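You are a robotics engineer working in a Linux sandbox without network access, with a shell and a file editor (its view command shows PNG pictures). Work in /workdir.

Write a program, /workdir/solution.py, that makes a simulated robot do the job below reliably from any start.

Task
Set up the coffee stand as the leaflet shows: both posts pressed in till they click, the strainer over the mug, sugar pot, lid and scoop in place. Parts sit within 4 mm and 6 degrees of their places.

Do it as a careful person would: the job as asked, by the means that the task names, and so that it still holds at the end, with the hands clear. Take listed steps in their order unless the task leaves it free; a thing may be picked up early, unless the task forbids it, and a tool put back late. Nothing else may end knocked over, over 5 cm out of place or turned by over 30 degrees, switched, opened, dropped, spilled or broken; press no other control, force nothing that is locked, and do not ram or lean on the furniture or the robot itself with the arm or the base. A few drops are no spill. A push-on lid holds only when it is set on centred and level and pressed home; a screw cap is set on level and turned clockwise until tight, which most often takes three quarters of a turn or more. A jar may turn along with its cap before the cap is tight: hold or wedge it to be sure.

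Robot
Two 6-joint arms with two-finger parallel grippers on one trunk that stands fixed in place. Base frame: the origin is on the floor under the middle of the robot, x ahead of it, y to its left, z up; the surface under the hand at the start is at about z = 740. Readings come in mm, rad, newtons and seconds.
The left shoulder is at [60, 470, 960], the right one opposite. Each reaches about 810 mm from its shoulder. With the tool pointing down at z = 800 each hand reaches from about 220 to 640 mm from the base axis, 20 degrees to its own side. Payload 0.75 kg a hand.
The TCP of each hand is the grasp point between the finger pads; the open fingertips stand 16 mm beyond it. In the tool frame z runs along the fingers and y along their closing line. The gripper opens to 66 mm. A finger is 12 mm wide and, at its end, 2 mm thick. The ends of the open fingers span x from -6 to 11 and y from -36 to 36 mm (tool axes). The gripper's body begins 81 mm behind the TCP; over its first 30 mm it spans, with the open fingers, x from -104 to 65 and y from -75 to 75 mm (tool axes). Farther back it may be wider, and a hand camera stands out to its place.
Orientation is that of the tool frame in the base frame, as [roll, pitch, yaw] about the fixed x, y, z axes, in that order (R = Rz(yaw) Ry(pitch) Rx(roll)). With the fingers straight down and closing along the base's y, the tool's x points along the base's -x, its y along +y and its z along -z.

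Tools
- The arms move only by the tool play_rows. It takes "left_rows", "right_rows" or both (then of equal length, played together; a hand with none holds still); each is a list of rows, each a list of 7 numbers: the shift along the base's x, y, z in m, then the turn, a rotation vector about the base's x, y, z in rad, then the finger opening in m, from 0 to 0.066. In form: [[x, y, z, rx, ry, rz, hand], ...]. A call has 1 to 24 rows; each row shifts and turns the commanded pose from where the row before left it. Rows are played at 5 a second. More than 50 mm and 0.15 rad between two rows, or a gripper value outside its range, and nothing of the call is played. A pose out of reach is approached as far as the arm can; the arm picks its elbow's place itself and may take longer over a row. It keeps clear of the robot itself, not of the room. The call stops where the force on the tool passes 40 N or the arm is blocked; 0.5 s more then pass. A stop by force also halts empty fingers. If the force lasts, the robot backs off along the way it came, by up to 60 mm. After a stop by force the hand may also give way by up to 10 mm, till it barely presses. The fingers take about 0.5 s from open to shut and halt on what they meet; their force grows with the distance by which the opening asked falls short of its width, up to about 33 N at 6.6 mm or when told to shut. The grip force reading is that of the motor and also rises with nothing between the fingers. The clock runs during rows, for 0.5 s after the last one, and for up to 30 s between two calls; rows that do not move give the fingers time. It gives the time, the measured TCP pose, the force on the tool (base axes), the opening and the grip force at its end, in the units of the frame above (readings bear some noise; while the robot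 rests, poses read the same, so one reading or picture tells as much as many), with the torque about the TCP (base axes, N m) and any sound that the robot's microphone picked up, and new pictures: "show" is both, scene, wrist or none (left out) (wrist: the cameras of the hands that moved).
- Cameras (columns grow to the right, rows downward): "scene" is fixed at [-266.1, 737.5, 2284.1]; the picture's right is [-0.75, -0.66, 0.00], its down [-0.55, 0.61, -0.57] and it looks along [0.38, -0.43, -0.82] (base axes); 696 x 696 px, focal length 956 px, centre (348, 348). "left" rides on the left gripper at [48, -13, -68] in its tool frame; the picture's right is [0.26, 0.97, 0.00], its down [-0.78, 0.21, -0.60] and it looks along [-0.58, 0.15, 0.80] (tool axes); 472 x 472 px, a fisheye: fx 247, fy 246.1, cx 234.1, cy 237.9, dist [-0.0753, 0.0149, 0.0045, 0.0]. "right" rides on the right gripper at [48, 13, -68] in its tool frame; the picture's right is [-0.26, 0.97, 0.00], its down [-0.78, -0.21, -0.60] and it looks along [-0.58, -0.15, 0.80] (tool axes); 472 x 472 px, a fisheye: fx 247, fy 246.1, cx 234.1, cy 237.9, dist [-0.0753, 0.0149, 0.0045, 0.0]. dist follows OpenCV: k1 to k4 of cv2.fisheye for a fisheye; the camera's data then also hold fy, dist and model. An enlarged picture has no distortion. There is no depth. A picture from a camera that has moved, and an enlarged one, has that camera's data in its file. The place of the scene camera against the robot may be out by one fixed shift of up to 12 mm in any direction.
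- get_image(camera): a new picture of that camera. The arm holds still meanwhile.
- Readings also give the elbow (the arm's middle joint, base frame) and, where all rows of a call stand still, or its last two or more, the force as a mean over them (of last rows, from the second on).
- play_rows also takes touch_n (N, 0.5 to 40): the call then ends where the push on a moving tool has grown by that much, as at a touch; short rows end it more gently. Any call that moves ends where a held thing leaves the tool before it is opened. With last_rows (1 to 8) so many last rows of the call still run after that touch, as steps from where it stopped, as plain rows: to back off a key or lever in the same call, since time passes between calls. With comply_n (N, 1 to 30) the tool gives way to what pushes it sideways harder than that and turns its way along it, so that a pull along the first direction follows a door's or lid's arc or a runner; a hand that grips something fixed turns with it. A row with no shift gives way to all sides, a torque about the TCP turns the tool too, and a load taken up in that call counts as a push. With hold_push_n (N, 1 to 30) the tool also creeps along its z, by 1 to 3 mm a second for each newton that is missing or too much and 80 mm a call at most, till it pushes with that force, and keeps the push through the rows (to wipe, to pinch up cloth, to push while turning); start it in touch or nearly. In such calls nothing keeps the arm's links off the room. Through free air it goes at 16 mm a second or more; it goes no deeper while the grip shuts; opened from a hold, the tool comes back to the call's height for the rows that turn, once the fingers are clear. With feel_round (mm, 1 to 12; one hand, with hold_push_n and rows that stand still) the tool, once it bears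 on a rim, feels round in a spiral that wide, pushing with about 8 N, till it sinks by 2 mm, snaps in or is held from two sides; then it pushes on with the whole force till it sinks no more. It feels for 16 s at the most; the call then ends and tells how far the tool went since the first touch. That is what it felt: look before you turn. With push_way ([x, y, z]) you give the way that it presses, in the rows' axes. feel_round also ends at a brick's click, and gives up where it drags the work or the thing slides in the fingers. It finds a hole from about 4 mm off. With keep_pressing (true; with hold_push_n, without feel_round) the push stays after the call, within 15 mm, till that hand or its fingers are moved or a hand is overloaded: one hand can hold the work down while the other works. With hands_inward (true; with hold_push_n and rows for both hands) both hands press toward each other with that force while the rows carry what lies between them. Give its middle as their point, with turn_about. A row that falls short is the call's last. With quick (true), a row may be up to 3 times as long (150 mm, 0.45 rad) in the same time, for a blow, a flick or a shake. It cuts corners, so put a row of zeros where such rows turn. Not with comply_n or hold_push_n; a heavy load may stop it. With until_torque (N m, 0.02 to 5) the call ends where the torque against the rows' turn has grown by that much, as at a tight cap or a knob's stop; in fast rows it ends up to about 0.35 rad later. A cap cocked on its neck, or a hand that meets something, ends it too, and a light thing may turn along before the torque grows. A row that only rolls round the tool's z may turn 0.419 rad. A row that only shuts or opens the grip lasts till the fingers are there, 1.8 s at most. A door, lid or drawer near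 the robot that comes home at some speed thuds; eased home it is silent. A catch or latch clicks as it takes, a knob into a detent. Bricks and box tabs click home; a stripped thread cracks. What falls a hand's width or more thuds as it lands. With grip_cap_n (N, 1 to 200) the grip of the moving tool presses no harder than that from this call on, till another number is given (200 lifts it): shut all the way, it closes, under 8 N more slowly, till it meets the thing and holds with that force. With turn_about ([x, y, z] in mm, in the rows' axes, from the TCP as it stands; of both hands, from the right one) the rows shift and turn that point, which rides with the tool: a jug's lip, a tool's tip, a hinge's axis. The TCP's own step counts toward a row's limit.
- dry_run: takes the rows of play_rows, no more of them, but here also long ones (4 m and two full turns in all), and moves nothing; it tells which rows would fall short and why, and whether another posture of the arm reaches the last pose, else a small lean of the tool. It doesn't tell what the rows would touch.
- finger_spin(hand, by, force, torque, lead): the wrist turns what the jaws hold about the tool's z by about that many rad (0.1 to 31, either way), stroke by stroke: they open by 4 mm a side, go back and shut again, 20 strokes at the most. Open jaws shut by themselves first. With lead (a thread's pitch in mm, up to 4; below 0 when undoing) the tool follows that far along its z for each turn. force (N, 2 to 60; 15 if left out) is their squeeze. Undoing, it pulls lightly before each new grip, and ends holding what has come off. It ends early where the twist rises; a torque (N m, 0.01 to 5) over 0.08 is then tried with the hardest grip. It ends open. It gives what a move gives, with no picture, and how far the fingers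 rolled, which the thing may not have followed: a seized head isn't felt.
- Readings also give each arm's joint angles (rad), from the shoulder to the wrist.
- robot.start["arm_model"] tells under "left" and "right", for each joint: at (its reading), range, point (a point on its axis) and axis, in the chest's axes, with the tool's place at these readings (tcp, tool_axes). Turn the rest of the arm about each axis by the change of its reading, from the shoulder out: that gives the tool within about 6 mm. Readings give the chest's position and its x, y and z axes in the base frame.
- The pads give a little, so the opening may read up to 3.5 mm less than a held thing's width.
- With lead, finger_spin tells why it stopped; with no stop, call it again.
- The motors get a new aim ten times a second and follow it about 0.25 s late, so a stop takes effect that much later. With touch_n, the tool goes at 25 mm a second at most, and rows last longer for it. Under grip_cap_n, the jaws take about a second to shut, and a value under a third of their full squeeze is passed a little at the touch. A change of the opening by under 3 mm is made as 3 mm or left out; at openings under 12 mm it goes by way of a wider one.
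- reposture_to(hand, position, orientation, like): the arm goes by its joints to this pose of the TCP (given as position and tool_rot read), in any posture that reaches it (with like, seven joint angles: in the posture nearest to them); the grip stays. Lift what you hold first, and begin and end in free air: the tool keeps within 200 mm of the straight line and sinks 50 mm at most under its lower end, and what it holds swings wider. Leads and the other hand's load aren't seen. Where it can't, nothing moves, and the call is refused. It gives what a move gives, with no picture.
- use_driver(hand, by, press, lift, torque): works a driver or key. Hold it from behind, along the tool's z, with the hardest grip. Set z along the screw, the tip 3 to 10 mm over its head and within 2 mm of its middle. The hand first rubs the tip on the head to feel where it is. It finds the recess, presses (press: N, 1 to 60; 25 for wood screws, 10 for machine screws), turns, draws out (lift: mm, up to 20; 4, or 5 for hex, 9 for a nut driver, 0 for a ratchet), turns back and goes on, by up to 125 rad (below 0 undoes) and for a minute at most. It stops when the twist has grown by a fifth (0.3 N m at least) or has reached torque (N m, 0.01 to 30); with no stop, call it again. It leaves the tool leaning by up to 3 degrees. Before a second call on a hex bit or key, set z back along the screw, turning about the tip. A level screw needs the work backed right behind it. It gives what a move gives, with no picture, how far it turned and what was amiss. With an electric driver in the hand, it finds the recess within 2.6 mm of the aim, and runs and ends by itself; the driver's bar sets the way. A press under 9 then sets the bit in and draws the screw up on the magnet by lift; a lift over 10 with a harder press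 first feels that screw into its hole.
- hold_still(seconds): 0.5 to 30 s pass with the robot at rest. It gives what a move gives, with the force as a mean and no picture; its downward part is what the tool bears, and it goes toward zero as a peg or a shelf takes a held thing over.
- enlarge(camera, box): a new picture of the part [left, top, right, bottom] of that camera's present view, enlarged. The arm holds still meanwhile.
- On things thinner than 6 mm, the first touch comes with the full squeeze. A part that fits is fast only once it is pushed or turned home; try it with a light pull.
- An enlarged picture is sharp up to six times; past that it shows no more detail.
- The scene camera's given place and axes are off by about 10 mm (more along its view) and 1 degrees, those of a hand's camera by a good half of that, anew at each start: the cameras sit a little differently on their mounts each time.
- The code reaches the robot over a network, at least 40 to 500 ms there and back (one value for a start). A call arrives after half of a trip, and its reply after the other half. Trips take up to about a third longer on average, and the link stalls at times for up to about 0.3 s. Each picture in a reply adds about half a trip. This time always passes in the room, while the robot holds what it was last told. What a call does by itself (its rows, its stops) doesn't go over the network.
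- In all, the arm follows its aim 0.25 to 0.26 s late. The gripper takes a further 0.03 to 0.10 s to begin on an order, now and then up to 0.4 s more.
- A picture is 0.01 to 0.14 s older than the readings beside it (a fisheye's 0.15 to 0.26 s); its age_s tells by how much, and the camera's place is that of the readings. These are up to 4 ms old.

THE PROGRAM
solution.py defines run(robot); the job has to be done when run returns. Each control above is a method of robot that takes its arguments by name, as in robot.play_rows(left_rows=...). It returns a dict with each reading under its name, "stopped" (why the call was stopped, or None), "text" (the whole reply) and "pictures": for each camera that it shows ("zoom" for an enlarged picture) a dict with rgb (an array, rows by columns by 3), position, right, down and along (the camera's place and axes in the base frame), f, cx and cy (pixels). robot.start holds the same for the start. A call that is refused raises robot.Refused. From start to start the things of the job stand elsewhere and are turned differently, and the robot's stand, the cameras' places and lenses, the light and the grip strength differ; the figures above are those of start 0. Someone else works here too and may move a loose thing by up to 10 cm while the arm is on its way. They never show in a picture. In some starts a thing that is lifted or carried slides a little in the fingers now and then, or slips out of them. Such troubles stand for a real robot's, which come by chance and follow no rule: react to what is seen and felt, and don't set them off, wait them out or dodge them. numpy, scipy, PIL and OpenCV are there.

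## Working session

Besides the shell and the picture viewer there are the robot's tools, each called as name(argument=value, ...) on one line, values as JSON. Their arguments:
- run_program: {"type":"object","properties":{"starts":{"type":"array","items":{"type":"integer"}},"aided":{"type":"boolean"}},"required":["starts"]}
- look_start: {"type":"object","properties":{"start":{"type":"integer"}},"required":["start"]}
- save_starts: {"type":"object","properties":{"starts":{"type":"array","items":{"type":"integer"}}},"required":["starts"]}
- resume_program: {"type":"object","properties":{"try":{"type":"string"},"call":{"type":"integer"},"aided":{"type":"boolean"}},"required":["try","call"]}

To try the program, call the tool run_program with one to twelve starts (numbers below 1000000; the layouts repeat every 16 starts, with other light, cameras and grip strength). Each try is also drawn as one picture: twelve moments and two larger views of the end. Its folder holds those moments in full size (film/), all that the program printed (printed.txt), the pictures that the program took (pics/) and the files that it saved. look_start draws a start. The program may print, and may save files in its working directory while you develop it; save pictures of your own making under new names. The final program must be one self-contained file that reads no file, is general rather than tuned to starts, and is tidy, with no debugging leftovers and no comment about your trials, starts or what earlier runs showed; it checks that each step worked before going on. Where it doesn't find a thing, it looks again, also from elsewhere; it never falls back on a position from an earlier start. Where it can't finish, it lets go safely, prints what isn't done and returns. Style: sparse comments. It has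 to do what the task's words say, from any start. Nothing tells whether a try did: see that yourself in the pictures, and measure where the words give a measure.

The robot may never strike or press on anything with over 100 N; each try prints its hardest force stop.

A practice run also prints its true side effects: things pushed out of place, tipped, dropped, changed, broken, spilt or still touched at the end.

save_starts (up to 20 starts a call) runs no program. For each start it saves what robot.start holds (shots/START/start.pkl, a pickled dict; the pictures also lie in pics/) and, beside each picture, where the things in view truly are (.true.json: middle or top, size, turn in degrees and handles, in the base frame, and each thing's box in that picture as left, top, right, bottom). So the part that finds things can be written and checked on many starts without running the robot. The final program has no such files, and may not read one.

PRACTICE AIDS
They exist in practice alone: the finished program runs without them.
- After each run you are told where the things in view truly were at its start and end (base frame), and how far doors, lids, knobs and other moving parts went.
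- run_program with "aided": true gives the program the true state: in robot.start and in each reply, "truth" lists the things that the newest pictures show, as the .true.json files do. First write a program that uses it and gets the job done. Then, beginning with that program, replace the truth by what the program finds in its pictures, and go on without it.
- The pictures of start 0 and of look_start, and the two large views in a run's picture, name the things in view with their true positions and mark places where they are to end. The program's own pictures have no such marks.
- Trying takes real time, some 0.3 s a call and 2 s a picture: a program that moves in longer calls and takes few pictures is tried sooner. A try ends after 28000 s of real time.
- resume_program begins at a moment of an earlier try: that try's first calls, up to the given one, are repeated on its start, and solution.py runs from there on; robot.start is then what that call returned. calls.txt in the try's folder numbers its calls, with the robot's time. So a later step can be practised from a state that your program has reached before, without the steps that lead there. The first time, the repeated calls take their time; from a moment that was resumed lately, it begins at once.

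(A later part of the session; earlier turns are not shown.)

View /tmp/a.png

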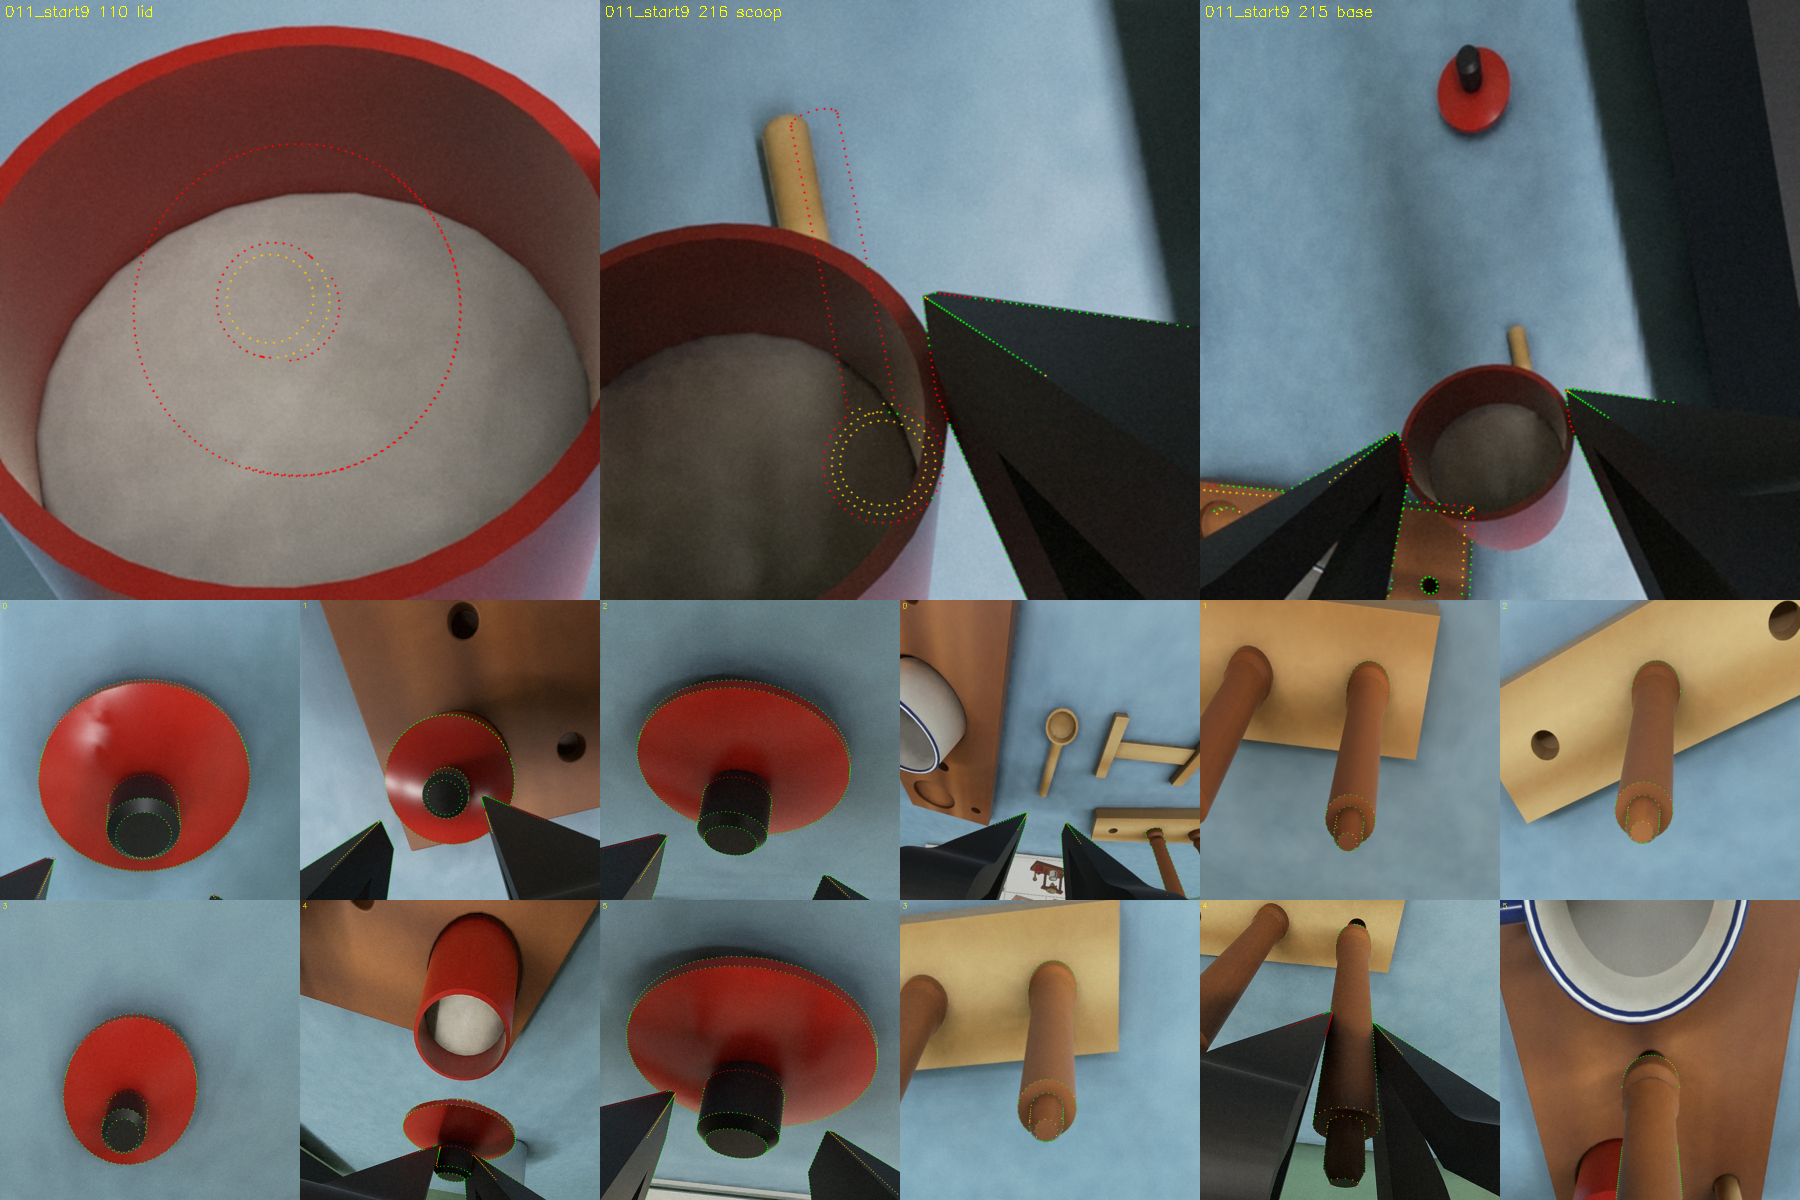

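```bash
cd /workdir; ls; wc -l src/*.py dev/*.py; cat dev/mk.sh; cat src/a_geom.py src/b_shape.py src/c_parts.py
```

```text
dev
dev_old
pics
runs
shots
solution.py
src
src_old
start0
    98 src/a_geom.py
   179 src/b_shape.py
    92 src/c_parts.py
   217 src/d_view.py
   229 src/e_arm.py
   372 src/f_world.py
   324 src/g_plan.py
   297 src/h_job.py
    40 dev/base.py
    26 dev/bundle.py
    62 dev/dbg.py
    23 dev/e1.py
    36 dev/e2.py
    29 dev/e3.py
    40 dev/e4.py
    21 dev/e5.py
     5 dev/e6.py
    20 dev/e7.py
    30 dev/fing.py
    17 dev/fitshape.py
    81 dev/kin0.py
   109 dev/lib.py
    14 dev/log.py
    12 dev/mont.py
     6 dev/rect.py
    50 dev/shapefit.py
    35 dev/shapes0.py
     7 dev/t_hand.py
    14 dev/t_hand2.py
    11 dev/t_hand3.py
     9 dev/t_mug.py
    27 dev/t_plan.py
    19 dev/t_survey.py
    25 dev/t_why.py
  2576 total
cd /workdir; cat src/*.py dev/dbg.py $* > solution.py; python3 -c "import ast;ast.parse(open('solution.py').read())"
"""Sets up the coffee stand: plans each move on a model of the table, guides it by the hand cameras."""
import functools
import itertools
import math

import cv2
import numpy as np
from scipy import fft
from scipy.spatial import ConvexHull, cKDTree
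from scipy.spatial.transform import Rotation

PI = math.pi
DEG = PI / 180
X, Y, Z = np.eye(3)
DOWN = np.diag([-1.0, 1.0, -1.0])


# ---------------------------------------------------------------- poses

def rotv(v):
    return cv2.Rodrigues(np.asarray(v, float))[0]


def logr(R):
    return Rotation.from_matrix(R).as_rotvec()


def rot_z(a):
    c, s = math.cos(a), math.sin(a)
    return np.array([[c, -s, 0], [s, c, 0], [0, 0, 1.0]])


def rot_y(a):
    c, s = math.cos(a), math.sin(a)
    return np.array([[c, 0, s], [0, 1.0, 0], [-s, 0, c]])


def pose(R=None, p=(0, 0, 0)):
    T = np.eye(4)
    if R is not None:
        T[:3, :3] = R
    T[:3, 3] = p
    return T


def flat_pose(x, y, z, yaw=0.0):
    return pose(rot_z(yaw), (x, y, z))


def inv(T):
    return pose(T[:3, :3].T, -T[:3, :3].T @ T[:3, 3])


def apply(T, P):
    return np.asarray(P, float) @ T[:3, :3].T + T[:3, 3]


def shifted(T, d):
    return pose(T[:3, :3], T[:3, 3] + d)


def nudged(T, x):
    """T moved by x[:3] and turned by x[3:] about its own origin, both in world axes."""
    return pose(rotv(x[3:]) @ T[:3, :3], T[:3, 3] + x[:3])


def between(A, B):
    return np.r_[B[:3, 3] - A[:3, 3], logr(B[:3, :3] @ A[:3, :3].T)]


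def norm(v):
    return float(np.linalg.norm(v))


def unit(v):
    v = np.asarray(v, float)
    return v / (np.linalg.norm(v, axis=-1, keepdims=True) + 1e-12)


def wrap(a):
    return (a + PI) % (2 * PI) - PI


def yaw_of(T):
    return math.atan2(T[1, 0] - T[0, 1], T[0, 0] + T[1, 1])


def tilt_of(T):
    return math.acos(min(1.0, max(-1.0, T[2, 2])))


def turn_between(a, b):
    c = np.cross(a, b)
    if norm(c) < 1e-9 and np.dot(a, b) < 0:
        return rotv(PI * unit(np.cross(a, [0.6, 0.8, 0.01])))
    return rotv(unit(c) * math.atan2(norm(c), np.dot(a, b)))


# ---------------------------------------------------------------- shapes

TABLE, WOOD, PINE, RED, WHITE, BLACK, NAVY, HOLE, STEEL, SHADE = range(10)


class Lathe:
    """A body of revolution about z; the profile runs with the material on its left."""

    def __init__(self, profile, paint, at=None, solid=True, plain=()):
        self.prof = np.array(profile, float)
        self.at = np.eye(4) if at is None else at
        self.solid, self.plain = solid, plain
        self.paint = np.broadcast_to(paint, len(profile) - 1)
        self.a, self.d = self.prof[:-1], np.diff(self.prof, axis=0)
        self.len2 = (self.d ** 2).sum(1)
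        n = unit(self.d[:, ::-1] * [1, -1])
        n[np.abs(n[:, 0]) < 1e-4, 0] = 1e-4
        self.n, self.c = n, (n * self.a).sum(1)
        lo, hi = self.prof[:, 1].min(), self.prof[:, 1].max()
        self.mid = np.array([0, 0, (lo + hi) / 2])
        self.radius = math.hypot(self.prof[:, 0].max(), (hi - lo) / 2)

    def hit(self, o, D):
        nr, nz = self.n.T
        e = self.c - nz * o[2]
        A = np.outer(D[:, 0] ** 2 + D[:, 1] ** 2, nr ** 2) - np.outer(D[:, 2] ** 2, nz ** 2) + 1e-15
        B = np.outer(D[:, :2] @ o[:2], nr ** 2) + np.outer(D[:, 2], e * nz)
        disc = B * B - A * (nr ** 2 * (o[:2] @ o[:2]) - e * e)
        root = np.sqrt(np.maximum(disc, 0))
        t = np.stack([(-B - root) / A, (-B + root) / A])
        z = o[2] + t * D[:, 2:]
        r = np.hypot(o[0] + t * D[:, :1], o[1] + t * D[:, 1:2])
        u = ((r - self.a[:, 0]) * self.d[:, 0] + (z - self.a[:, 1]) * self.d[:, 1]) / self.len2
        ok = (disc >= 0) & (t > 1) & (u >= 0) & (u <= 1) & (np.abs(nr * r + nz * z - self.c) < 0.05)
        t = np.where(ok, t, np.inf).min(0)
        k = t.argmin(1)
        t = t[np.arange(len(D)), k]
        out = unit(o[:2] + np.minimum(t, 1e4)[:, None] * D[:, :2])
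        return t, self.paint[k], np.c_[out * nr[k, None], nz[k]]

    def edges(self, eye, step):
        P, W = [], []
        for i, (r, z) in enumerate(self.prof):
            inner = 0 < i < len(self.n)
            if r < 0.5 or i in self.plain or (inner and self.n[i - 1] @ self.n[i] > 0.97
                                              and self.paint[i - 1] == self.paint[i]):
                continue
            a = np.linspace(0, 2 * PI, max(12, int(2 * PI * r / step)), endpoint=False)
            P.append(np.c_[r * np.cos(a), r * np.sin(a), z + 0 * a])
            W.append(np.c_[-np.sin(a), np.cos(a), 0 * a])
        far, way = math.hypot(eye[0], eye[1]) + 1e-9, math.atan2(eye[1], eye[0])
        for a, d, n, c in zip(self.a, self.d, self.n, self.c):
            cos = (c - n[1] * eye[2]) / (n[0] * far)
            if n[0] > 0.05 and abs(cos) < 1:
                count = max(1, int(norm(d) / step + 0.5))
                line = a + np.outer((np.arange(count) + 0.5) / count, d)
                for phi in (way - math.acos(cos), way + math.acos(cos)):
                    spread = np.array([[math.cos(phi), math.sin(phi), 0], [0, 0, 1]])
                    P.append(line @ spread)
                    W.append(np.tile(unit(d) @ spread, (count, 1)))
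        return P, W

    def surface(self, step):
        rings = [a + d * u for a, d in zip(self.a, self.d) for u in np.arange(0, 1, 1 / math.ceil(norm(d) / step))]
        turns = [np.linspace(0, 2 * PI, int(2 * PI * r / step) + 3, endpoint=False) for r, _ in rings]
        return np.vstack([np.c_[r * np.cos(a), r * np.sin(a), z + 0 * a] for (r, z), a in zip(rings, turns)])

    def distance(self, P):
        q = np.c_[np.hypot(P[:, 0], P[:, 1]), P[:, 2]][:, None] - self.a
        u = np.clip((q * self.d).sum(2) / self.len2, 0, 1)
        gap = np.sqrt(((q - u[..., None] * self.d) ** 2).sum(2).min(1))
        v = q[..., 1] / np.where(self.d[:, 1] == 0, 1e-12, self.d[:, 1])
        inside = ((v >= 0) & (v < 1) & (v * self.d[:, 0] > q[..., 0])).sum(1) % 2
        return np.where(inside, -gap, gap)


class Block:
    """A convex body, with round holes (x, y, r, floor z) sunk along its z."""

    def __init__(self, corners, paint, at=None, holes=(), solid=True):
        self.corners = np.array(corners, float)
        self.at = np.eye(4) if at is None else at
        self.paint, self.holes, self.solid = paint, holes, solid
        hull = ConvexHull(self.corners)
        eq = hull.equations
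        self.planes = eq[np.unique(eq.round(5), axis=0, return_index=True)[1]]
        self.lines = sorted({tuple(sorted(np.delete(s, k))) for i, s in enumerate(hull.simplices) for k in range(3)
                             if eq[i, :3] @ eq[hull.neighbors[i, k], :3] < 0.9999})
        self.mid = (self.corners.min(0) + self.corners.max(0)) / 2
        self.radius = np.linalg.norm(self.corners - self.mid, axis=1).max()

    def hit(self, o, D):
        slope = D @ self.planes[:, :3].T + 1e-12
        t = -(self.planes[:, :3] @ o + self.planes[:, 3]) / slope
        enter = np.where(slope < 0, t, -np.inf)
        k, near = enter.argmax(1), enter.max(1)
        ok = (near < np.where(slope > 0, t, np.inf).min(1)) & (near > 1)
        for x, y, r, _ in self.holes:
            ok &= np.hypot(o[0] + near * D[:, 0] - x, o[1] + near * D[:, 1] - y) > r
        return np.where(ok, near, np.inf), np.full(len(D), self.paint), self.planes[k, :3]

    def edges(self, eye, step):
        P, W = [], []
        for i, j in self.lines:
            a, d = self.corners[i], self.corners[j] - self.corners[i]
            count = max(1, int(norm(d) / step + 0.5))
            P.append(a + np.outer((np.arange(count) + 0.5) / count, d))
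            W.append(np.tile(unit(d), (count, 1)))
        return P, W

    def surface(self, step):
        grid = np.arange(-self.radius, self.radius, step * 1.2)
        grid = np.stack(np.meshgrid(grid, grid, 0), -1).reshape(-1, 3)
        P = [self.corners] + self.edges(None, step)[0]
        for n, c in zip(self.planes[:, :3], self.planes[:, 3]):
            face = self.mid - n * (n @ self.mid + c) + grid @ turn_between(Z, n).T
            P.append(face[self.distance(face) < 1e-3])
        return np.vstack(P)

    def distance(self, P):
        d = (P @ self.planes[:, :3].T + self.planes[:, 3]).max(1)
        for x, y, r, floor in self.holes:
            d = np.maximum(d, np.minimum(r - np.hypot(P[:, 0] - x, P[:, 1] - y), P[:, 2] - floor))
        return d


def box(x0, x1, y0, y1, z0, z1, paint, holes=()):
    parts = [Block(list(itertools.product((x0, x1), (y0, y1), (z0, z1))), paint, holes=holes)]
    for x, y, r, floor in holes:
        wall = [(r, z1), (r, max(floor, z0))] + [(0, floor)] * (floor > z0)
        deep = z1 - max(floor, z0) > r
        parts.append(Lathe(wall, HOLE if deep else paint, pose(p=(x, y, 0)), solid=False,
                           plain=(1,) * (deep and floor > z0)))
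    return parts


def rod(a, b, r, paint, plain=(1, 2)):
    d = np.subtract(b, a)
    return Lathe([(0, 0), (r, 0), (r, norm(d)), (0, norm(d))], paint, pose(turn_between(Z, unit(d)), a), plain=plain)


def cast(bodies, eye, D):
    """First hits of rays on (parts, pose) bodies: distance, paint, normal and the body's number."""
    t = np.full(len(D), np.inf)
    paint, normal, owner = np.zeros(len(D), int), np.zeros((len(D), 3)), np.full(len(D), -1)
    for number, (parts, T) in enumerate(bodies):
        for part in parts:
            F = T @ part.at
            mid = apply(F, part.mid) - eye
            near = np.flatnonzero(mid @ mid - np.maximum(D @ mid, 0) ** 2 < part.radius ** 2 + 1)
            if len(near):
                s, p, n = part.hit((eye - F[:3, 3]) @ F[:3, :3], D[near] @ F[:3, :3])
                first = s < t[near]
                k = near[first]
                t[k], paint[k], normal[k], owner[k] = s[first], p[first], n[first] @ F[:3, :3].T, number
    return t, paint, normal, owner


def edge_points(parts, eye, step):
    P, W = [], []
    for part in parts:
        p, w = part.edges(apply(inv(part.at), eye), step)
        if p:
            P.append(apply(part.at, np.vstack(p)))
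            W.append(np.vstack(w) @ part.at[:3, :3].T)
    return np.vstack(P), np.vstack(W)


def distance(parts, T, P, within=1e9):
    d = np.full(len(P), float(within))
    for part in parts:
        if part.solid:
            L = apply(inv(T @ part.at), P)
            near = ((L - part.mid) ** 2).sum(1) < (part.radius + within) ** 2
            if near.any():
                d[near] = np.minimum(d[near], part.distance(L[near]))
    return d




# ---------------------------------------------------------------- the parts

TABLE_Z = 740.0
BASE_TOP, RECESS, PEG, SCOOP_HOLE = 24.0, 6.0, 14.0, 14.0
MUG_SPOT, POT_SPOT, SCOOP_SPOT, POST_SPOTS = (-35, 0), (80, -18), (85, 36), ((-93, 0), (23, 0))
POT_TOP, LID_PLUG, SHOULDER, YOKE_TOP, BEAKER_TOP, BLOCK_TOP = 46.0, 5.5, 144.0, 12.0, 80.0, 22.0
BLOCK_SPOTS, SOCK = (-60, 0, 60), 60.0


class Kind:
    """A shape with its main paint, its symmetry about z (0: round) and the ways in which it rests on the table."""

    def __init__(self, shape, paint, fold, rests=(np.eye(3),), step=5.0, handle=False):
        self.shape, self.paint, self.fold, self.handle = shape, paint, fold, shape[1:] if handle else []
        self.cloud = np.vstack([apply(part.at, part.surface(step)) for part in shape])
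        self.mid = (self.cloud.min(0) + self.cloud.max(0)) / 2
        self.radius = np.linalg.norm(self.cloud - self.mid, axis=1).max()
        self.hull = self.cloud[ConvexHull(self.cloud).vertices]
        self.rests = [pose(R, (0, 0, TABLE_Z - (self.hull @ R[2]).min())) for R in rests]


def mug_shape():
    wall = [(0, 0), (26, 0), (27.4, 1.3), (27.4, 53.8), (28.1, 55), (27.3, 56), (25.7, 56), (24.9, 55), (25.9, 53.8),
            (25.9, 3), (0, 3)]
    handle = [(0, -27.4, 17.5), (0, -44, 22.6), (0, -44, 43.2), (0, -39.3, 47.9), (0, -27.4, 47.9)]
    return ([Lathe(wall, [WHITE] * 3 + [NAVY, NAVY, WHITE, NAVY, NAVY, SHADE, SHADE])]
            + [rod(a, b, 2.7, NAVY) for a, b in zip(handle, handle[1:])])


def yoke_shape():
    ring = Lathe([(27.7, 0), (39, 0), (39, YOKE_TOP), (27.7, YOKE_TOP), (27.7, 0)], WOOD, plain=(4,))
    return ([ring] + box(33, 76, -16, 16, 0, YOKE_TOP, WOOD, [(58, 0, 5.9, -9)])
            + box(-76, -33, -16, 16, 0, YOKE_TOP, WOOD, [(-58, 0, 5.9, -9)]))


BASE = Kind(box(-118, 118, -56, 56, 0, BASE_TOP, WOOD,
                [(*MUG_SPOT, 28.7, BASE_TOP - RECESS), (*POT_SPOT, 25.3, BASE_TOP - RECESS),
                 (*SCOOP_SPOT, 6.5, BASE_TOP - SCOOP_HOLE)] + [(*s, 6.35, BASE_TOP - PEG) for s in POST_SPOTS]), WOOD, 1)
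MUG = Kind(mug_shape(), SHADE, 1, handle=True)
POT = Kind([Lathe([(0, 0), (24.5, 0), (24.5, POT_TOP), (22.4, POT_TOP), (22.4, 28.5), (0, 28.5)], [RED] * 4 + [WHITE])],
           RED, 0)
LID = Kind([Lathe([(0, 0), (21, 0), (21, LID_PLUG), (25, LID_PLUG), (25, 7.7), (7.9, 14.5), (7.9, 24), (6, 26), (0, 26)],
                  [RED] * 5 + [BLACK] * 3)], RED, 0, step=4.0)
SCOOP = Kind([rod((0, 0, 0), (0, 0, 76), 6, PINE, ()),
              Lathe([(0, -6), (13.6, -1), (15, 6), (12.9, 6), (11, 0.2), (0, -4)], PINE, pose(rotv(X * PI / 2), (0, 0, 89)))],
             PINE, 1, [rotv(-X * PI / 2), rotv(X * PI / 2)], step=4.0)
POST = Kind([Lathe([(0, 0), (6, 0), (6, PEG), (11, PEG), (11, 21.8), (7.9, 25.9), (10.2, 32.7), (8.3, 39.7),
                    (8.8, SHOULDER), (4.9, SHOULDER), (4.9, 155), (3.3, 158), (0, 158)], WOOD)],
            WOOD, 0, [rotv(X * 91 * DEG)], step=4.0)
YOKE = Kind(yoke_shape(), WOOD, 2, step=4.0)
STRAINER = Kind([Lathe([(0, -60), (5, -59), (19, -25), (24, 0), (34, 0), (34, 1.6), (33.5, 2.6), (23.7, 2.6), (18, -25),
                        (0, -58)], PINE, plain=(1, 2, 8)), rod((0, -45, 6), (0, -81, 6), 5.7, WOOD, ())],
                PINE, 1, step=4.0, handle=True)
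BEAKER = Kind([Lathe([(0, 0), (32, 0), (32, BEAKER_TOP), (30, BEAKER_TOP), (30, 2), (0, 2)], STEEL)], STEEL, 0, step=7.0)
BLOCK = Kind(box(-90, 90, -30, 30, 0, BLOCK_TOP, PINE, [(x, 0, 6.8, 8) for x in BLOCK_SPOTS]), PINE, 2, step=7.0)
REST = Kind(box(-51, -39.4, -30, 30, 0, 12, PINE) + box(39.4, 51, -30, 30, 0, 12, PINE)
            + box(-39.4, 39.4, -8, 8, 0, 5.2, PINE), PINE, 2, step=4.0)
LEAFLET = Kind([Block([(x, y, z) for x, z in ((-130, 0), (0, 266), (130, 0)) for y in (-210, 210)], WHITE)], WHITE, 2,
               step=18.0)
PLATFORM = Kind(box(120, 200, -640, 640, 760, 840, BLACK), BLACK, 2, step=18.0)

TIP, FINGER = 16.0, 90.0
HAND_BOXES = np.array([[[-26, -77, -98], [26, 77, -72]], [[-116, -24, -138], [22, 24, -93]],
                       [[20, -25, -96], [67, 25, -68]], [[-38, -38, -222], [38, 38, -130]]], float)


def finger_corners(opening, side, near, far):
    return [(x, side * (opening / 2 + y), TIP - d) for d in (near, far)
            for x in (7.9 + 0.214 * d, -2.2 - 0.342 * d) for y in (0.09 * d - 0.14, 0.82 + 0.406 * d)]


@functools.lru_cache(64)
def fingers(opening, near=0, far=FINGER):
    return [Block(finger_corners(opening, side, near, far), BLACK) for side in (1, -1)]


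def finger_gap(P, opening):
    """About how far points, given in the tool frame, lie outside the fingers."""
    x, y, d = P[:, 0], np.abs(P[:, 1]) - opening / 2, TIP - P[:, 2]
    across = np.maximum(np.maximum(x - 7.9 - 0.214 * d - 0.3 * np.maximum(d - 35, 0), -2.2 - 0.342 * d - x) * 0.95, np.abs(x) - 31)
    through = np.maximum(np.maximum(np.minimum(0.09 * d, 4) - y, (y - 0.82 - 0.406 * d) * 0.93), y - 29)
    return outside(np.stack([across, through, np.maximum(-d, d - FINGER)], -1))


def body_gap(P):
    return outside(np.maximum(HAND_BOXES[:, 0] - P[:, None], P[:, None] - HAND_BOXES[:, 1])).min(1)


def outside(excess):
    return np.linalg.norm(np.maximum(excess, 0), axis=-1) + np.minimum(excess.max(-1), 0)
```

```bash
cd /workdir; cat src/d_view.py src/e_arm.py
```

```text
# ---------------------------------------------------------------- pictures

PAINT_TONES = np.array([[0, -0.21, 0.08], [-0.5, 0.42, -0.35], [-0.1, 0.17, -0.42], [-0.7, 1.1, -0.05], [0, 0, -0.04],
                        [-1.6, -0.04, 0], [-1.1, -0.25, 0.45], [-1.5, 0.3, -0.25], [-0.2, -0.17, 0.08], [-0.4, 0.08, -0.12]])


def step_up(x, lo, hi):
    return np.clip((x - lo) / (hi - lo), 0, 1)


def tones(rgb):
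    """Log brightness, log red/green and log blue/green."""
    log = np.log(rgb + 8)
    return np.stack([np.log((rgb.mean(-1) + 8) / 170), log[..., 0] - log[..., 1], log[..., 2] - log[..., 1]], -1)


def paint_scores(rgb):
    """How well each colour suits each paint, from 0 to 1."""
    L, a, b = np.moveaxis(tones(rgb), -1, 0)
    warm = a - b
    yellow = step_up(-b - 0.25 * a, -0.02, 0.1)
    S = np.empty(L.shape + (10,), np.float32)
    S[..., TABLE] = step_up(-warm, -0.06, 0.08) * step_up(-b, -0.5, -0.35) * step_up(L, -1.7, -1.2)
    S[..., WOOD] = step_up(a, 0.03, 0.2) * np.maximum(yellow, step_up(-a, -0.4, -0.25)) * step_up(a + 0.55 * b, 0.0, 0.08)
    S[..., PINE] = step_up(-b, 0.05, 0.2) * step_up(a, -0.05, 0.04) * step_up(-a - 0.55 * b, -0.08, 0.02)
    S[..., RED] = step_up(a, 0.1, 0.5) * (1 - yellow * step_up(-a, -1.1, -0.8))
    S[..., WHITE] = step_up(warm, -0.26, -0.12) * step_up(-warm, -0.4, -0.25) * step_up(L, -1.2, -0.8)
    S[..., BLACK] = step_up(-np.abs(warm), -0.45, -0.25) * step_up(-L, 0.55, 1.0)
    S[..., NAVY] = step_up(b, 0.17, 0.3) * step_up(-L, 0.2, 0.5)
    S[..., HOLE] = step_up(-L, 0.5, 1.0)
    S[..., STEEL] = 0.5
    S[..., SHADE] = step_up(warm, -0.2, -0.08) * step_up(-warm, -0.6, -0.4)
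    return S


class View:
    """An enlarged picture from a hand camera, whose pose (x right, y down, z ahead) follows the calibration."""

    def __init__(self, picture, arm):
        self.arm, self.q, self.opening = arm, arm.q.copy(), arm.opening
        self.f, self.centre = picture["f"], np.array([picture["cx"], picture["cy"]])
        self.raw = picture["rgb"]
        self.size = len(self.raw)
        self.develop()
        self.locate()

    def develop(self):
        self.rgb = cv2.GaussianBlur(self.raw.astype(np.float32), (0, 0), 0.7) * np.float32(self.arm.white)
        self.S = paint_scores(self.rgb)

    def locate(self):
        self.tool = self.arm.tool_at(self.q)
        self.T = self.tool @ self.arm.camera

    @property
    def eye(self):
        return self.T[:3, 3]

    def project(self, P):
        C = (P - self.eye) @ self.T[:3, :3]
        return self.centre + self.f * C[..., :2] / np.maximum(C[..., 2:], 1.0)

    def rays(self, uv):
        uv = (np.asarray(uv, float) - self.centre) / self.f
        return unit(np.c_[uv, np.ones(len(uv))]) @ self.T[:3, :3].T

    def on_plane(self, uv, z):
        D = self.rays(uv)
        return self.eye + D * ((z - self.eye[2]) / np.minimum(D[:, 2], -0.05))[:, None]

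    def inside(self, uv, margin=2):
        return ((uv > margin) & (uv < self.size - margin)).all(-1)

    def sample(self, uv):
        uv = (uv - 0.5).astype(np.float32)
        return cv2.remap(self.rgb, uv[..., 0], uv[..., 1], cv2.INTER_LINEAR, borderMode=cv2.BORDER_REPLICATE)

    def score(self, uv, paint):
        ij = np.clip(uv.astype(int), 0, self.size - 1)
        return self.S[ij[..., 1], ij[..., 0], paint]


class Outline:
    """The edges of a body that a view should show, with the paint on either side of each."""

    def __init__(self, view, parts, T, others=(), pixels=6.0, margin=2):
        self.view = view
        local_eye = apply(inv(T), view.eye)
        gap = np.min([norm(local_eye - apply(p.at, p.mid)) for p in parts])
        L, W = edge_points(parts, local_eye, float(np.clip(pixels * gap / view.f, 0.8, 8)))
        P = apply(T, L)
        uv = view.project(P)
        along = view.project(P + 0.1 * W @ T[:3, :3].T) - uv
        keep = view.inside(uv, margin) & ((P - view.eye) @ view.T[:3, 2] > 10)
        self.id = np.flatnonzero(keep)
        L, P, uv, n = L[keep], P[keep], uv[keep], unit(along[keep])[:, ::-1] * [1, -1]
        depth = np.linalg.norm(P - view.eye, axis=1)
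        off = n * np.clip(0.3 * view.f / depth, 0.4, 1.2)[:, None]
        hits = cast([(parts, T)] + list(others), view.eye, view.rays(np.vstack([uv - off, uv + off])))
        t, paint, normal, owner = (h.reshape(2, len(P), *h.shape[1:]) for h in hits)
        t = np.minimum(t, 1e4)
        seen = ((owner == 0) & (np.abs(t - depth) < 4)).any(0) & (t > depth - 4).all(0)
        seen &= ~((owner > 0) & (t < depth - 1)).any(0)
        crease = np.abs((normal[0] * normal[1]).sum(1)) < 0.9
        jump = np.abs(t[0] - t[1]) > 4
        differ = paint[0] != paint[1]
        keep = seen & (differ | crease | jump)
        self.id, self.L, self.uv, self.n, self.paint = self.id[keep], L[keep], uv[keep], n[keep], paint[:, keep]
        self.own = owner[:, keep] == 0
        self.bold = differ[keep]
        self.weight = np.where(differ, 1.0, np.where(jump, 0.45, 0.25))[keep]

    def __len__(self):
        return len(self.L)

    def search(self, reach):
        """The three likeliest edges across each point: their offsets in pixels and their strengths."""
        s = np.arange(-reach - 3, reach + 4.0)
        uv = self.uv[:, None] + self.n[:, None] * s[:, None]
        side = self.n[:, None, ::-1] * [1.3, -1.3]
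        F = (self.view.sample(uv) + self.view.sample(uv + side) + self.view.sample(uv - side)) / 3
        G = F[:, 4:-2] - F[:, 2:-4]
        grey = G.mean(2)
        grad = np.sqrt(0.5 * grey ** 2 + 1.5 * ((G - grey[..., None]) ** 2).sum(2))
        change = tones(F[:, 5:-1]) - tones(F[:, 1:-5])
        expected = PAINT_TONES[self.paint[1]] - PAINT_TONES[self.paint[0]]
        cue = expected * np.where(np.isin(self.paint, (BLACK, HOLE, NAVY)).any(0)[:, None], 1, [0.1, 1, 1])
        agree = (change * unit(cue)[:, None]).sum(2)
        gate = np.where(self.bold[:, None], 0.1 + 0.9 * step_up(agree, -0.04, 0.08), 1)
        S = paint_scores(F)
        k = np.arange(len(self))
        first, second = S[k, :, self.paint[0]], S[k, :, self.paint[1]]
        for own, suits in zip(self.own, (np.maximum(first[:, :-6], first[:, 1:-5]),
                                         np.maximum(second[:, 6:], second[:, 5:-1]))):
            gate = gate * np.where(own[:, None], 0.4 + 0.6 * suits, 0.6 + 0.4 * suits)
        mid, before, after = grad[:, 1:-1], grad[:, :-2], grad[:, 2:]
        peak = (mid >= before) & (mid > after) & self.view.inside(uv[:, 4:-4], 1)
        sharp = mid / (F[:, 4:-4].mean(2) + 30)
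        power = peak * gate[:, 1:-1] * sharp ** 2 / (sharp ** 2 + 0.04 ** 2) * (0.6 + 0.4 * step_up(sharp, 0, 0.25))
        where = s[4:-4] + 0.5 * (before - after) / np.minimum(before - 2 * mid + after, -1e-6)
        best = np.argsort(-power, axis=1)[:, :3]
        self.found, self.power = where[k[:, None], best], power[k[:, None], best]

    def match(self, T, sigma):
        """Distance from each point of the body at T to its likeliest edge, and the trust in that edge."""
        now = ((self.view.project(apply(T, self.L)) - self.uv) * self.n).sum(1)
        miss = self.found - now[:, None]
        trust = self.power / (1 + (miss / sigma) ** 2) ** 2
        k = np.arange(len(self)), trust.argmax(1)
        return miss[k], trust[k] * self.weight

    def slopes(self, T):
        P = apply(T, self.L)
        C = (P - self.view.eye) @ self.view.T[:3, :3]
        g = np.c_[self.n, -(self.n * C[:, :2]).sum(1) / C[:, 2]] * self.view.f / C[:, 2:] @ self.view.T[:3, :3].T
        return np.c_[g, np.cross(P - T[:3, 3], g)]

    def overlap(self, shifts, gap):
        """For each shift in the picture, how well the paints on both sides of the edges agree."""
        k = np.flatnonzero(self.bold)
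        k = k[::len(k) // 150 + 1]
        if len(k) < 5:
            return np.zeros(len(shifts))
        total = 0
        for i, sign in ((0, -1), (1, 1)):
            uv = self.uv[k] + shifts[:, None]
            here = self.view.score(uv + sign * gap * self.n[k], self.paint[i, k])
            there = self.view.score(uv - sign * gap * self.n[k], self.paint[i, k])
            counts = np.where(self.own[i, k], 1.0, 0.4) * self.view.inside(uv)
            total = total + ((here - 0.6 * there) * counts).mean(1)
        return total / 1.4


class Fit:
    """A pose with its covariance; quality is the share of the outline found, cover the outline's length."""

    def __init__(self, T, cov=None, quality=0.0, cover=0.0):
        self.T, self.cov, self.quality, self.cover = T, cov, quality, cover


def slide(view, parts, T, others, reach, margin=2):
    """Moves the body across the picture, by up to reach mm, to where its colours agree best."""
    outline = Outline(view, parts, T, others, margin=margin)
    if len(outline) < 8:
        return T, 0.0
    middle = apply(T, outline.L.mean(0))
    depth = (middle - view.eye) @ view.T[:3, 2]
    span = reach * view.f / depth
    best = np.zeros(2)
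    for stride, count in ((max(span / 12, 1.5), 12), (max(span / 36, 1.0), 3)):
        grid = np.arange(-count, count + 1) * stride
        shifts = best + np.stack(np.meshgrid(grid, grid), -1).reshape(-1, 2)
        shifts = shifts[np.linalg.norm(shifts, axis=1) < span * 1.1 + 2]
        scores = outline.overlap(shifts, max(2.0, 0.8 * stride)) - 0.03 * (shifts ** 2).sum(1) / span ** 2
        best = shifts[scores.argmax()]
    ray = view.rays([view.project(middle) + best])[0]
    return shifted(T, view.eye + ray * norm(middle - view.eye) - middle), scores.max()


def refine(view, parts, T, prior, cov, others, reaches=(12, 7, 4)):
    """The pose whose outline lies best on the view's edges; the prior with its covariance holds it back."""
    stiff = np.linalg.inv(cov)
    for reach in reaches:
        outline = Outline(view, parts, T, others)
        if len(outline) < 6:
            return Fit(T)
        outline.search(reach)
        for sigma in np.geomspace(reach * 0.7, max(1.0, reach * 0.25), 6):
            miss, trust = outline.match(T, sigma)
            J = outline.slopes(T)
            trust = trust * min(1.0, 150 / len(outline)) / (0.6 * sigma) ** 2
            info = stiff + J.T @ (J * trust[:, None])
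            T = nudged(T, np.linalg.solve(info, stiff @ between(T, prior) + J.T @ (miss * trust)))
    miss, trust = outline.match(T, 2.0)
    weight = outline.weight ** 2
    found = np.minimum(trust / outline.weight / 0.45, 1) * (np.abs(miss) < 2)
    return Fit(T, np.linalg.inv(info), found @ weight / weight.sum(), weight.sum())


# ---------------------------------------------------------------- the arms

UPPER, CRANK, FORE, HAND = math.hypot(60, 300), math.atan2(60, 300), 300.0, 199.7
LOW = np.array([-2.9, -1.7, 0.42, -2.6, 0.25, -2.9])
HIGH = np.array([2.9, 1.17, 2.95, 2.6, 2.13, 2.9])
PARK = np.array([-0.1, -0.3, 1.6, 0, 1.84, 0])
SPRINGS = np.array([130, 265, 220, 100, 130, 100]) * 1000.0
OPEN = 66.0
CAMERAS = {"left": pose(rotv([-0.5442, -0.4184, 1.2639]), (47.7, -12.7, -67.7)),
           "right": pose(rotv([-0.4485, -0.5823, 1.7589]), (47.6, 12.6, -68.0))}
FISHEYE = np.array([[247, 0, 234.1], [0, 246.1, 237.9], [0, 0, 1]]), np.array([-0.0753, 0.0149, 0.0045, 0])


class Setback(Exception):
    """A step did not go as planned."""


class Replan(Setback):
    """Things are not where the plan took them to be."""


class Lost(Setback):
    """A thing has gone from view."""


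def camera_of(picture):
    U, _, V = np.linalg.svd(np.array([picture["right"], picture["down"], picture["along"]]).T)
    return pose(U @ V, picture["position"])


class Arm:
    """One arm. Joint vectors are as the motors read them; tool_at and solve give and take true poses."""

    def __init__(self, robot, side):
        self.robot, self.side = robot, side
        self.sign = -1 if side == "left" else 1
        self.shoulder = np.array([60, -470.0 * self.sign, 960])
        self.offsets, self.camera, self.white = np.zeros(6), CAMERAS[side], np.ones(3)
        self.lens, self.held, self.grip = None, None, OPEN
        self.trim = np.zeros((2, 6))
        self.heard = ""
        self.note(robot.start)
        self.aim = self.q + self.lag(self.q)[0]

    def frames(self, q):
        """The axes of the six joints, a point on each, and the tool's pose."""
        waist = rot_z(self.sign * q[0])
        elbow = self.shoulder + waist @ rot_y(q[1] + CRANK)[:, 2] * UPPER
        fore = waist @ rot_y(q[1] + q[2])
        wrist = elbow + FORE * fore[:, 2]
        rolled = fore @ rot_z(self.sign * q[3])
        R = rolled @ rot_y(q[4]) @ rot_z(self.sign * q[5])
        axes = np.array([self.sign * Z, waist[:, 1], waist[:, 1], self.sign * fore[:, 2], rolled[:, 1], self.sign * R[:, 2]])
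        return axes, np.array([self.shoulder, self.shoulder, elbow, wrist, wrist, wrist]), pose(R, wrist + HAND * R[:, 2])

    def forward(self, q):
        return self.frames(q)[2]

    def inverse(self, T):
        """Joint angles for one pose or many; NaN where the wrist cannot get there."""
        W = T[..., :3, 3] - HAND * T[..., :3, 2] - self.shoulder
        turn, out = np.arctan2(W[..., 1], W[..., 0]), np.hypot(W[..., 0], W[..., 1])
        far = np.hypot(out, W[..., 2])
        cos = (UPPER ** 2 + far ** 2 - FORE ** 2) / (2 * UPPER * far)
        upper = np.arctan2(out, W[..., 2]) - np.arccos(np.where(np.abs(cos) < 1, cos, np.nan))
        fore = np.arctan2(out - UPPER * np.sin(upper), W[..., 2] - UPPER * np.cos(upper))
        c, s, cf, sf = np.cos(turn), np.sin(turn), np.cos(fore), np.sin(fore)
        M = np.stack([c * cf, s * cf, -sf, -s, c, 0 * c, c * sf, s * sf, cf], -1).reshape(T[..., :3, :3].shape) @ T[..., :3, :3]
        return np.stack([self.sign * turn, upper - CRANK, fore - upper + CRANK,
                         self.sign * np.arctan2(M[..., 1, 2], M[..., 0, 2]), np.arccos(np.clip(M[..., 2, 2], -1, 1)),
                         self.sign * np.arctan2(M[..., 2, 1], -M[..., 2, 0])], -1)

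    def tool_at(self, q):
        return self.forward(q + self.offsets)

    def solve(self, T):
        return self.inverse(T) - self.offsets

    def jacobian(self, q, point):
        axes, origins, _ = self.frames(q + self.offsets)
        return np.vstack([np.cross(axes, point - origins).T, axes.T])

    @property
    def tool(self):
        return self.tool_at(self.q)

    def note(self, reply):
        side = self.side
        self.read = pose(Rotation.from_euler("xyz", reply[side + "_tool_rot"]).as_matrix(), reply[side + "_position"])
        self.q = self.inverse(self.read)
        if np.isnan(self.q).any():
            self.q = np.delete(reply[side + "_joint angles"], 2)
        self.opening = max(0.0, float(reply[side + "_opening"]))
        self.force = np.array(reply.get(side + "_mean force", reply[side + "_contact_force"]), float)
        self.heard += reply["text"]
        return reply

    def lag(self, q):
        """How far the aim leads a joint at rest under gravity, and the width of its friction to either side."""
        out = self.forward(np.r_[0, q[1:]])[0, 2]
        load = 0.5 * math.sin(q[1] + CRANK) + 0.35 * math.sin(q[1] + q[2]) + 0.15 * out
        return np.array([0, -35 * load, -5, 0, -6 * out, 0]) / 1000, np.array([2.7, 8 + 15 * load, 6, 2, 3, 1.5]) / 1000

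    def lead(self, q, way):
        sag, friction = self.lag(q)
        up, down = self.trim
        return sag + way * friction + np.where(way > 0, up, np.where(way < 0, down, (up + down) / 2))

    def send(self, aims, rest=0, **options):
        """Plays the aims, one to a row, and then some still rows."""
        rows, last = [], self.aim
        for aim in aims:
            count, steps = 0, [np.full(6, np.inf)]
            while max(max(norm(s[:3]) / 49, norm(s[3:]) / 0.148) for s in steps) > 1:
                count += 1
                poses = [self.forward(last + (aim - last) * k / count) for k in range(count + 1)]
                steps = [between(A, B) for A, B in zip(poses, poses[1:])]
            rows += [[*(s[:3] / 1000), *s[3:], self.grip / 1000] for s in steps]
            last = aim
        rows += [[0, 0, 0, 0, 0, 0, self.grip / 1000]] * rest
        self.aim = last
        for first in range(0, len(rows), 24):
            reply = self.note(self.robot.play_rows(**{self.side + "_rows": rows[first:first + 24]}, **options))
            if reply["stopped"] or "out of reach" in reply["text"]:
                self.aim, self.trim = self.q.copy(), np.zeros((2, 6))
                return reply["stopped"] or "out of reach"
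        return None

    def follow(self, path, speed=40.0, rest=0, **options):
        """Goes along the joint path, easing in and out, with sag and friction made up for."""
        path = np.array([self.q] + list(path))
        poses = [self.forward(q) for q in path]
        steps = [between(A, B) for A, B in zip(poses, poses[1:])]
        length = np.r_[0, np.cumsum([max(norm(s[:3]), 320 * norm(s[3:]), 1e-6) for s in steps])]
        count = math.ceil(length[-1] / speed)
        pace = np.minimum(1, 0.4 * np.minimum(np.arange(1, count + 3), np.arange(count + 2, 0, -1))) if count > 1 else [1]
        marks = np.cumsum(pace) / np.sum(pace) * length[-1]
        points = np.array([np.interp(marks, length, joint) for joint in path.T]).T
        aims, last, way = [], self.q, np.zeros(6)
        for q in points:
            way = np.where(np.abs(q - last) > 0.0006, np.sign(q - last), way)
            aims.append(q + self.lead(q, way))
            last = q
        stopped = self.send(aims, rest, **options)
        return stopped, way

    def learn(self, goal, way, rate):
        """Trims the lead by what a move in free air fell short."""
        short = np.clip(goal - self.q, -0.02, 0.02) * rate
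        self.trim += np.array([np.where(way > 0, 1, 0.6), np.where(way < 0, 1, 0.6)]) * short * np.abs(way)

    def go(self, path, speed=40.0, rest=2, **options):
        stopped, way = self.follow(path, speed, rest, **options)
        if stopped:
            raise Setback("the %s arm stopped: %s" % (self.side, stopped))
        self.learn(path[-1], way, 0.5)

    def line(self, T, start=None, step=15.0):
        """Joints along the straight way to T."""
        start = self.tool if start is None else start
        d = between(start, T)
        count = math.ceil(max(norm(d[:3]) / step, norm(d[3:]) / 0.08, 1))
        return self.solve(np.array([nudged(start, d * k / count) for k in range(1, count + 1)]))

    def glide(self, T, speed=12.0, rest=3, **options):
        path = self.line(T)
        if not within(path).all():
            raise Setback("the %s arm cannot reach that far" % self.side)
        self.go(path, speed, rest, **options)

    def inch(self, point, move, rest=3, learn=0.6, **options):
        """Shifts a point, given in the tool frame, by a short way. The wrist's joints stick, so they are left alone."""
        dq = np.r_[np.linalg.solve(self.jacobian(self.q, apply(self.tool, point))[:3, :3], move), 0, 0, 0]
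        way, goal = np.sign(dq) * (np.abs(dq) > 0.0005), self.q + dq
        aim = np.where(way != 0, goal + self.lead(goal, way), self.aim)
        count = math.ceil(norm(move) / 4)
        stopped = self.send(np.linspace(self.aim, aim, count + 1)[1:], rest, **options)
        if not stopped:
            self.learn(goal, way, learn)
        return stopped

    def settle(self, T, point=(0, 0, 0), near=0.5, tilt=0.015):
        """Brings the tool to T, and then the point, given in the tool frame, closer still."""
        for _ in range(3):
            miss = between(self.tool, T)
            if norm(miss[:3]) > 5 or norm(miss[3:]) > tilt:
                self.glide(T)
        for _ in range(5):
            miss = apply(T, point) - apply(self.tool, point)
            if norm(miss * [1, 1, 0.5]) > near:
                self.inch(point, miss)

    def press(self, T, point, force, rows=4, rest=2):
        """Aims past T by as much as the joints give when the point pushes with that force."""
        q = self.solve(T)
        give = self.jacobian(q, apply(T, point))[:3].T @ force / SPRINGS
        return self.send(np.linspace(self.aim, q + give + self.lead(q, np.sign(give)), rows + 1)[1:], rest)

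    def resync(self, q):
        """Goes to q by its joints, which also makes the aim known exactly."""
        T = self.forward(q)
        self.note(self.robot.reposture_to(hand=self.side, position=list(T[:3, 3]), like=list(np.insert(q, 2, 0)),
                                          orientation=list(Rotation.from_matrix(T[:3, :3]).as_euler("xyz"))))
        self.aim = q.copy()

    def set_grip(self, opening, rest=2, **options):
        self.grip = float(np.clip(opening, 0, OPEN))
        return self.send([], rest, **options)

    def shoot(self, points=None):
        """An enlarged picture that takes in the points, or a wide one."""
        low, high = (95, 45), (375, 285)
        if points is not None:
            C = apply(inv(self.tool @ self.camera), points)
            C[:, 2] = np.maximum(C[:, 2], 0.35 * np.linalg.norm(C, axis=1))
            uv = cv2.fisheye.distortPoints((C[:, :2] / C[:, 2:])[None], *FISHEYE)[0]
            low = np.clip(uv.min(0), [85, 30], [330, 300])
            high = np.clip(uv.max(0), low + 60, [390, 360])
        picture = self.robot.enlarge(camera=self.side, box=[int(v) for v in (*low, *high)])["pictures"]["zoom"]
        if self.lens is None:
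            self.lens = inv(self.read) @ camera_of(picture)
        self.q = self.inverse(camera_of(picture) @ inv(self.lens))
        return View(picture, self)


def within(q, margin=0.0):
    return ((q > LOW + margin) & (q < HIGH - margin)).all(-1)
```

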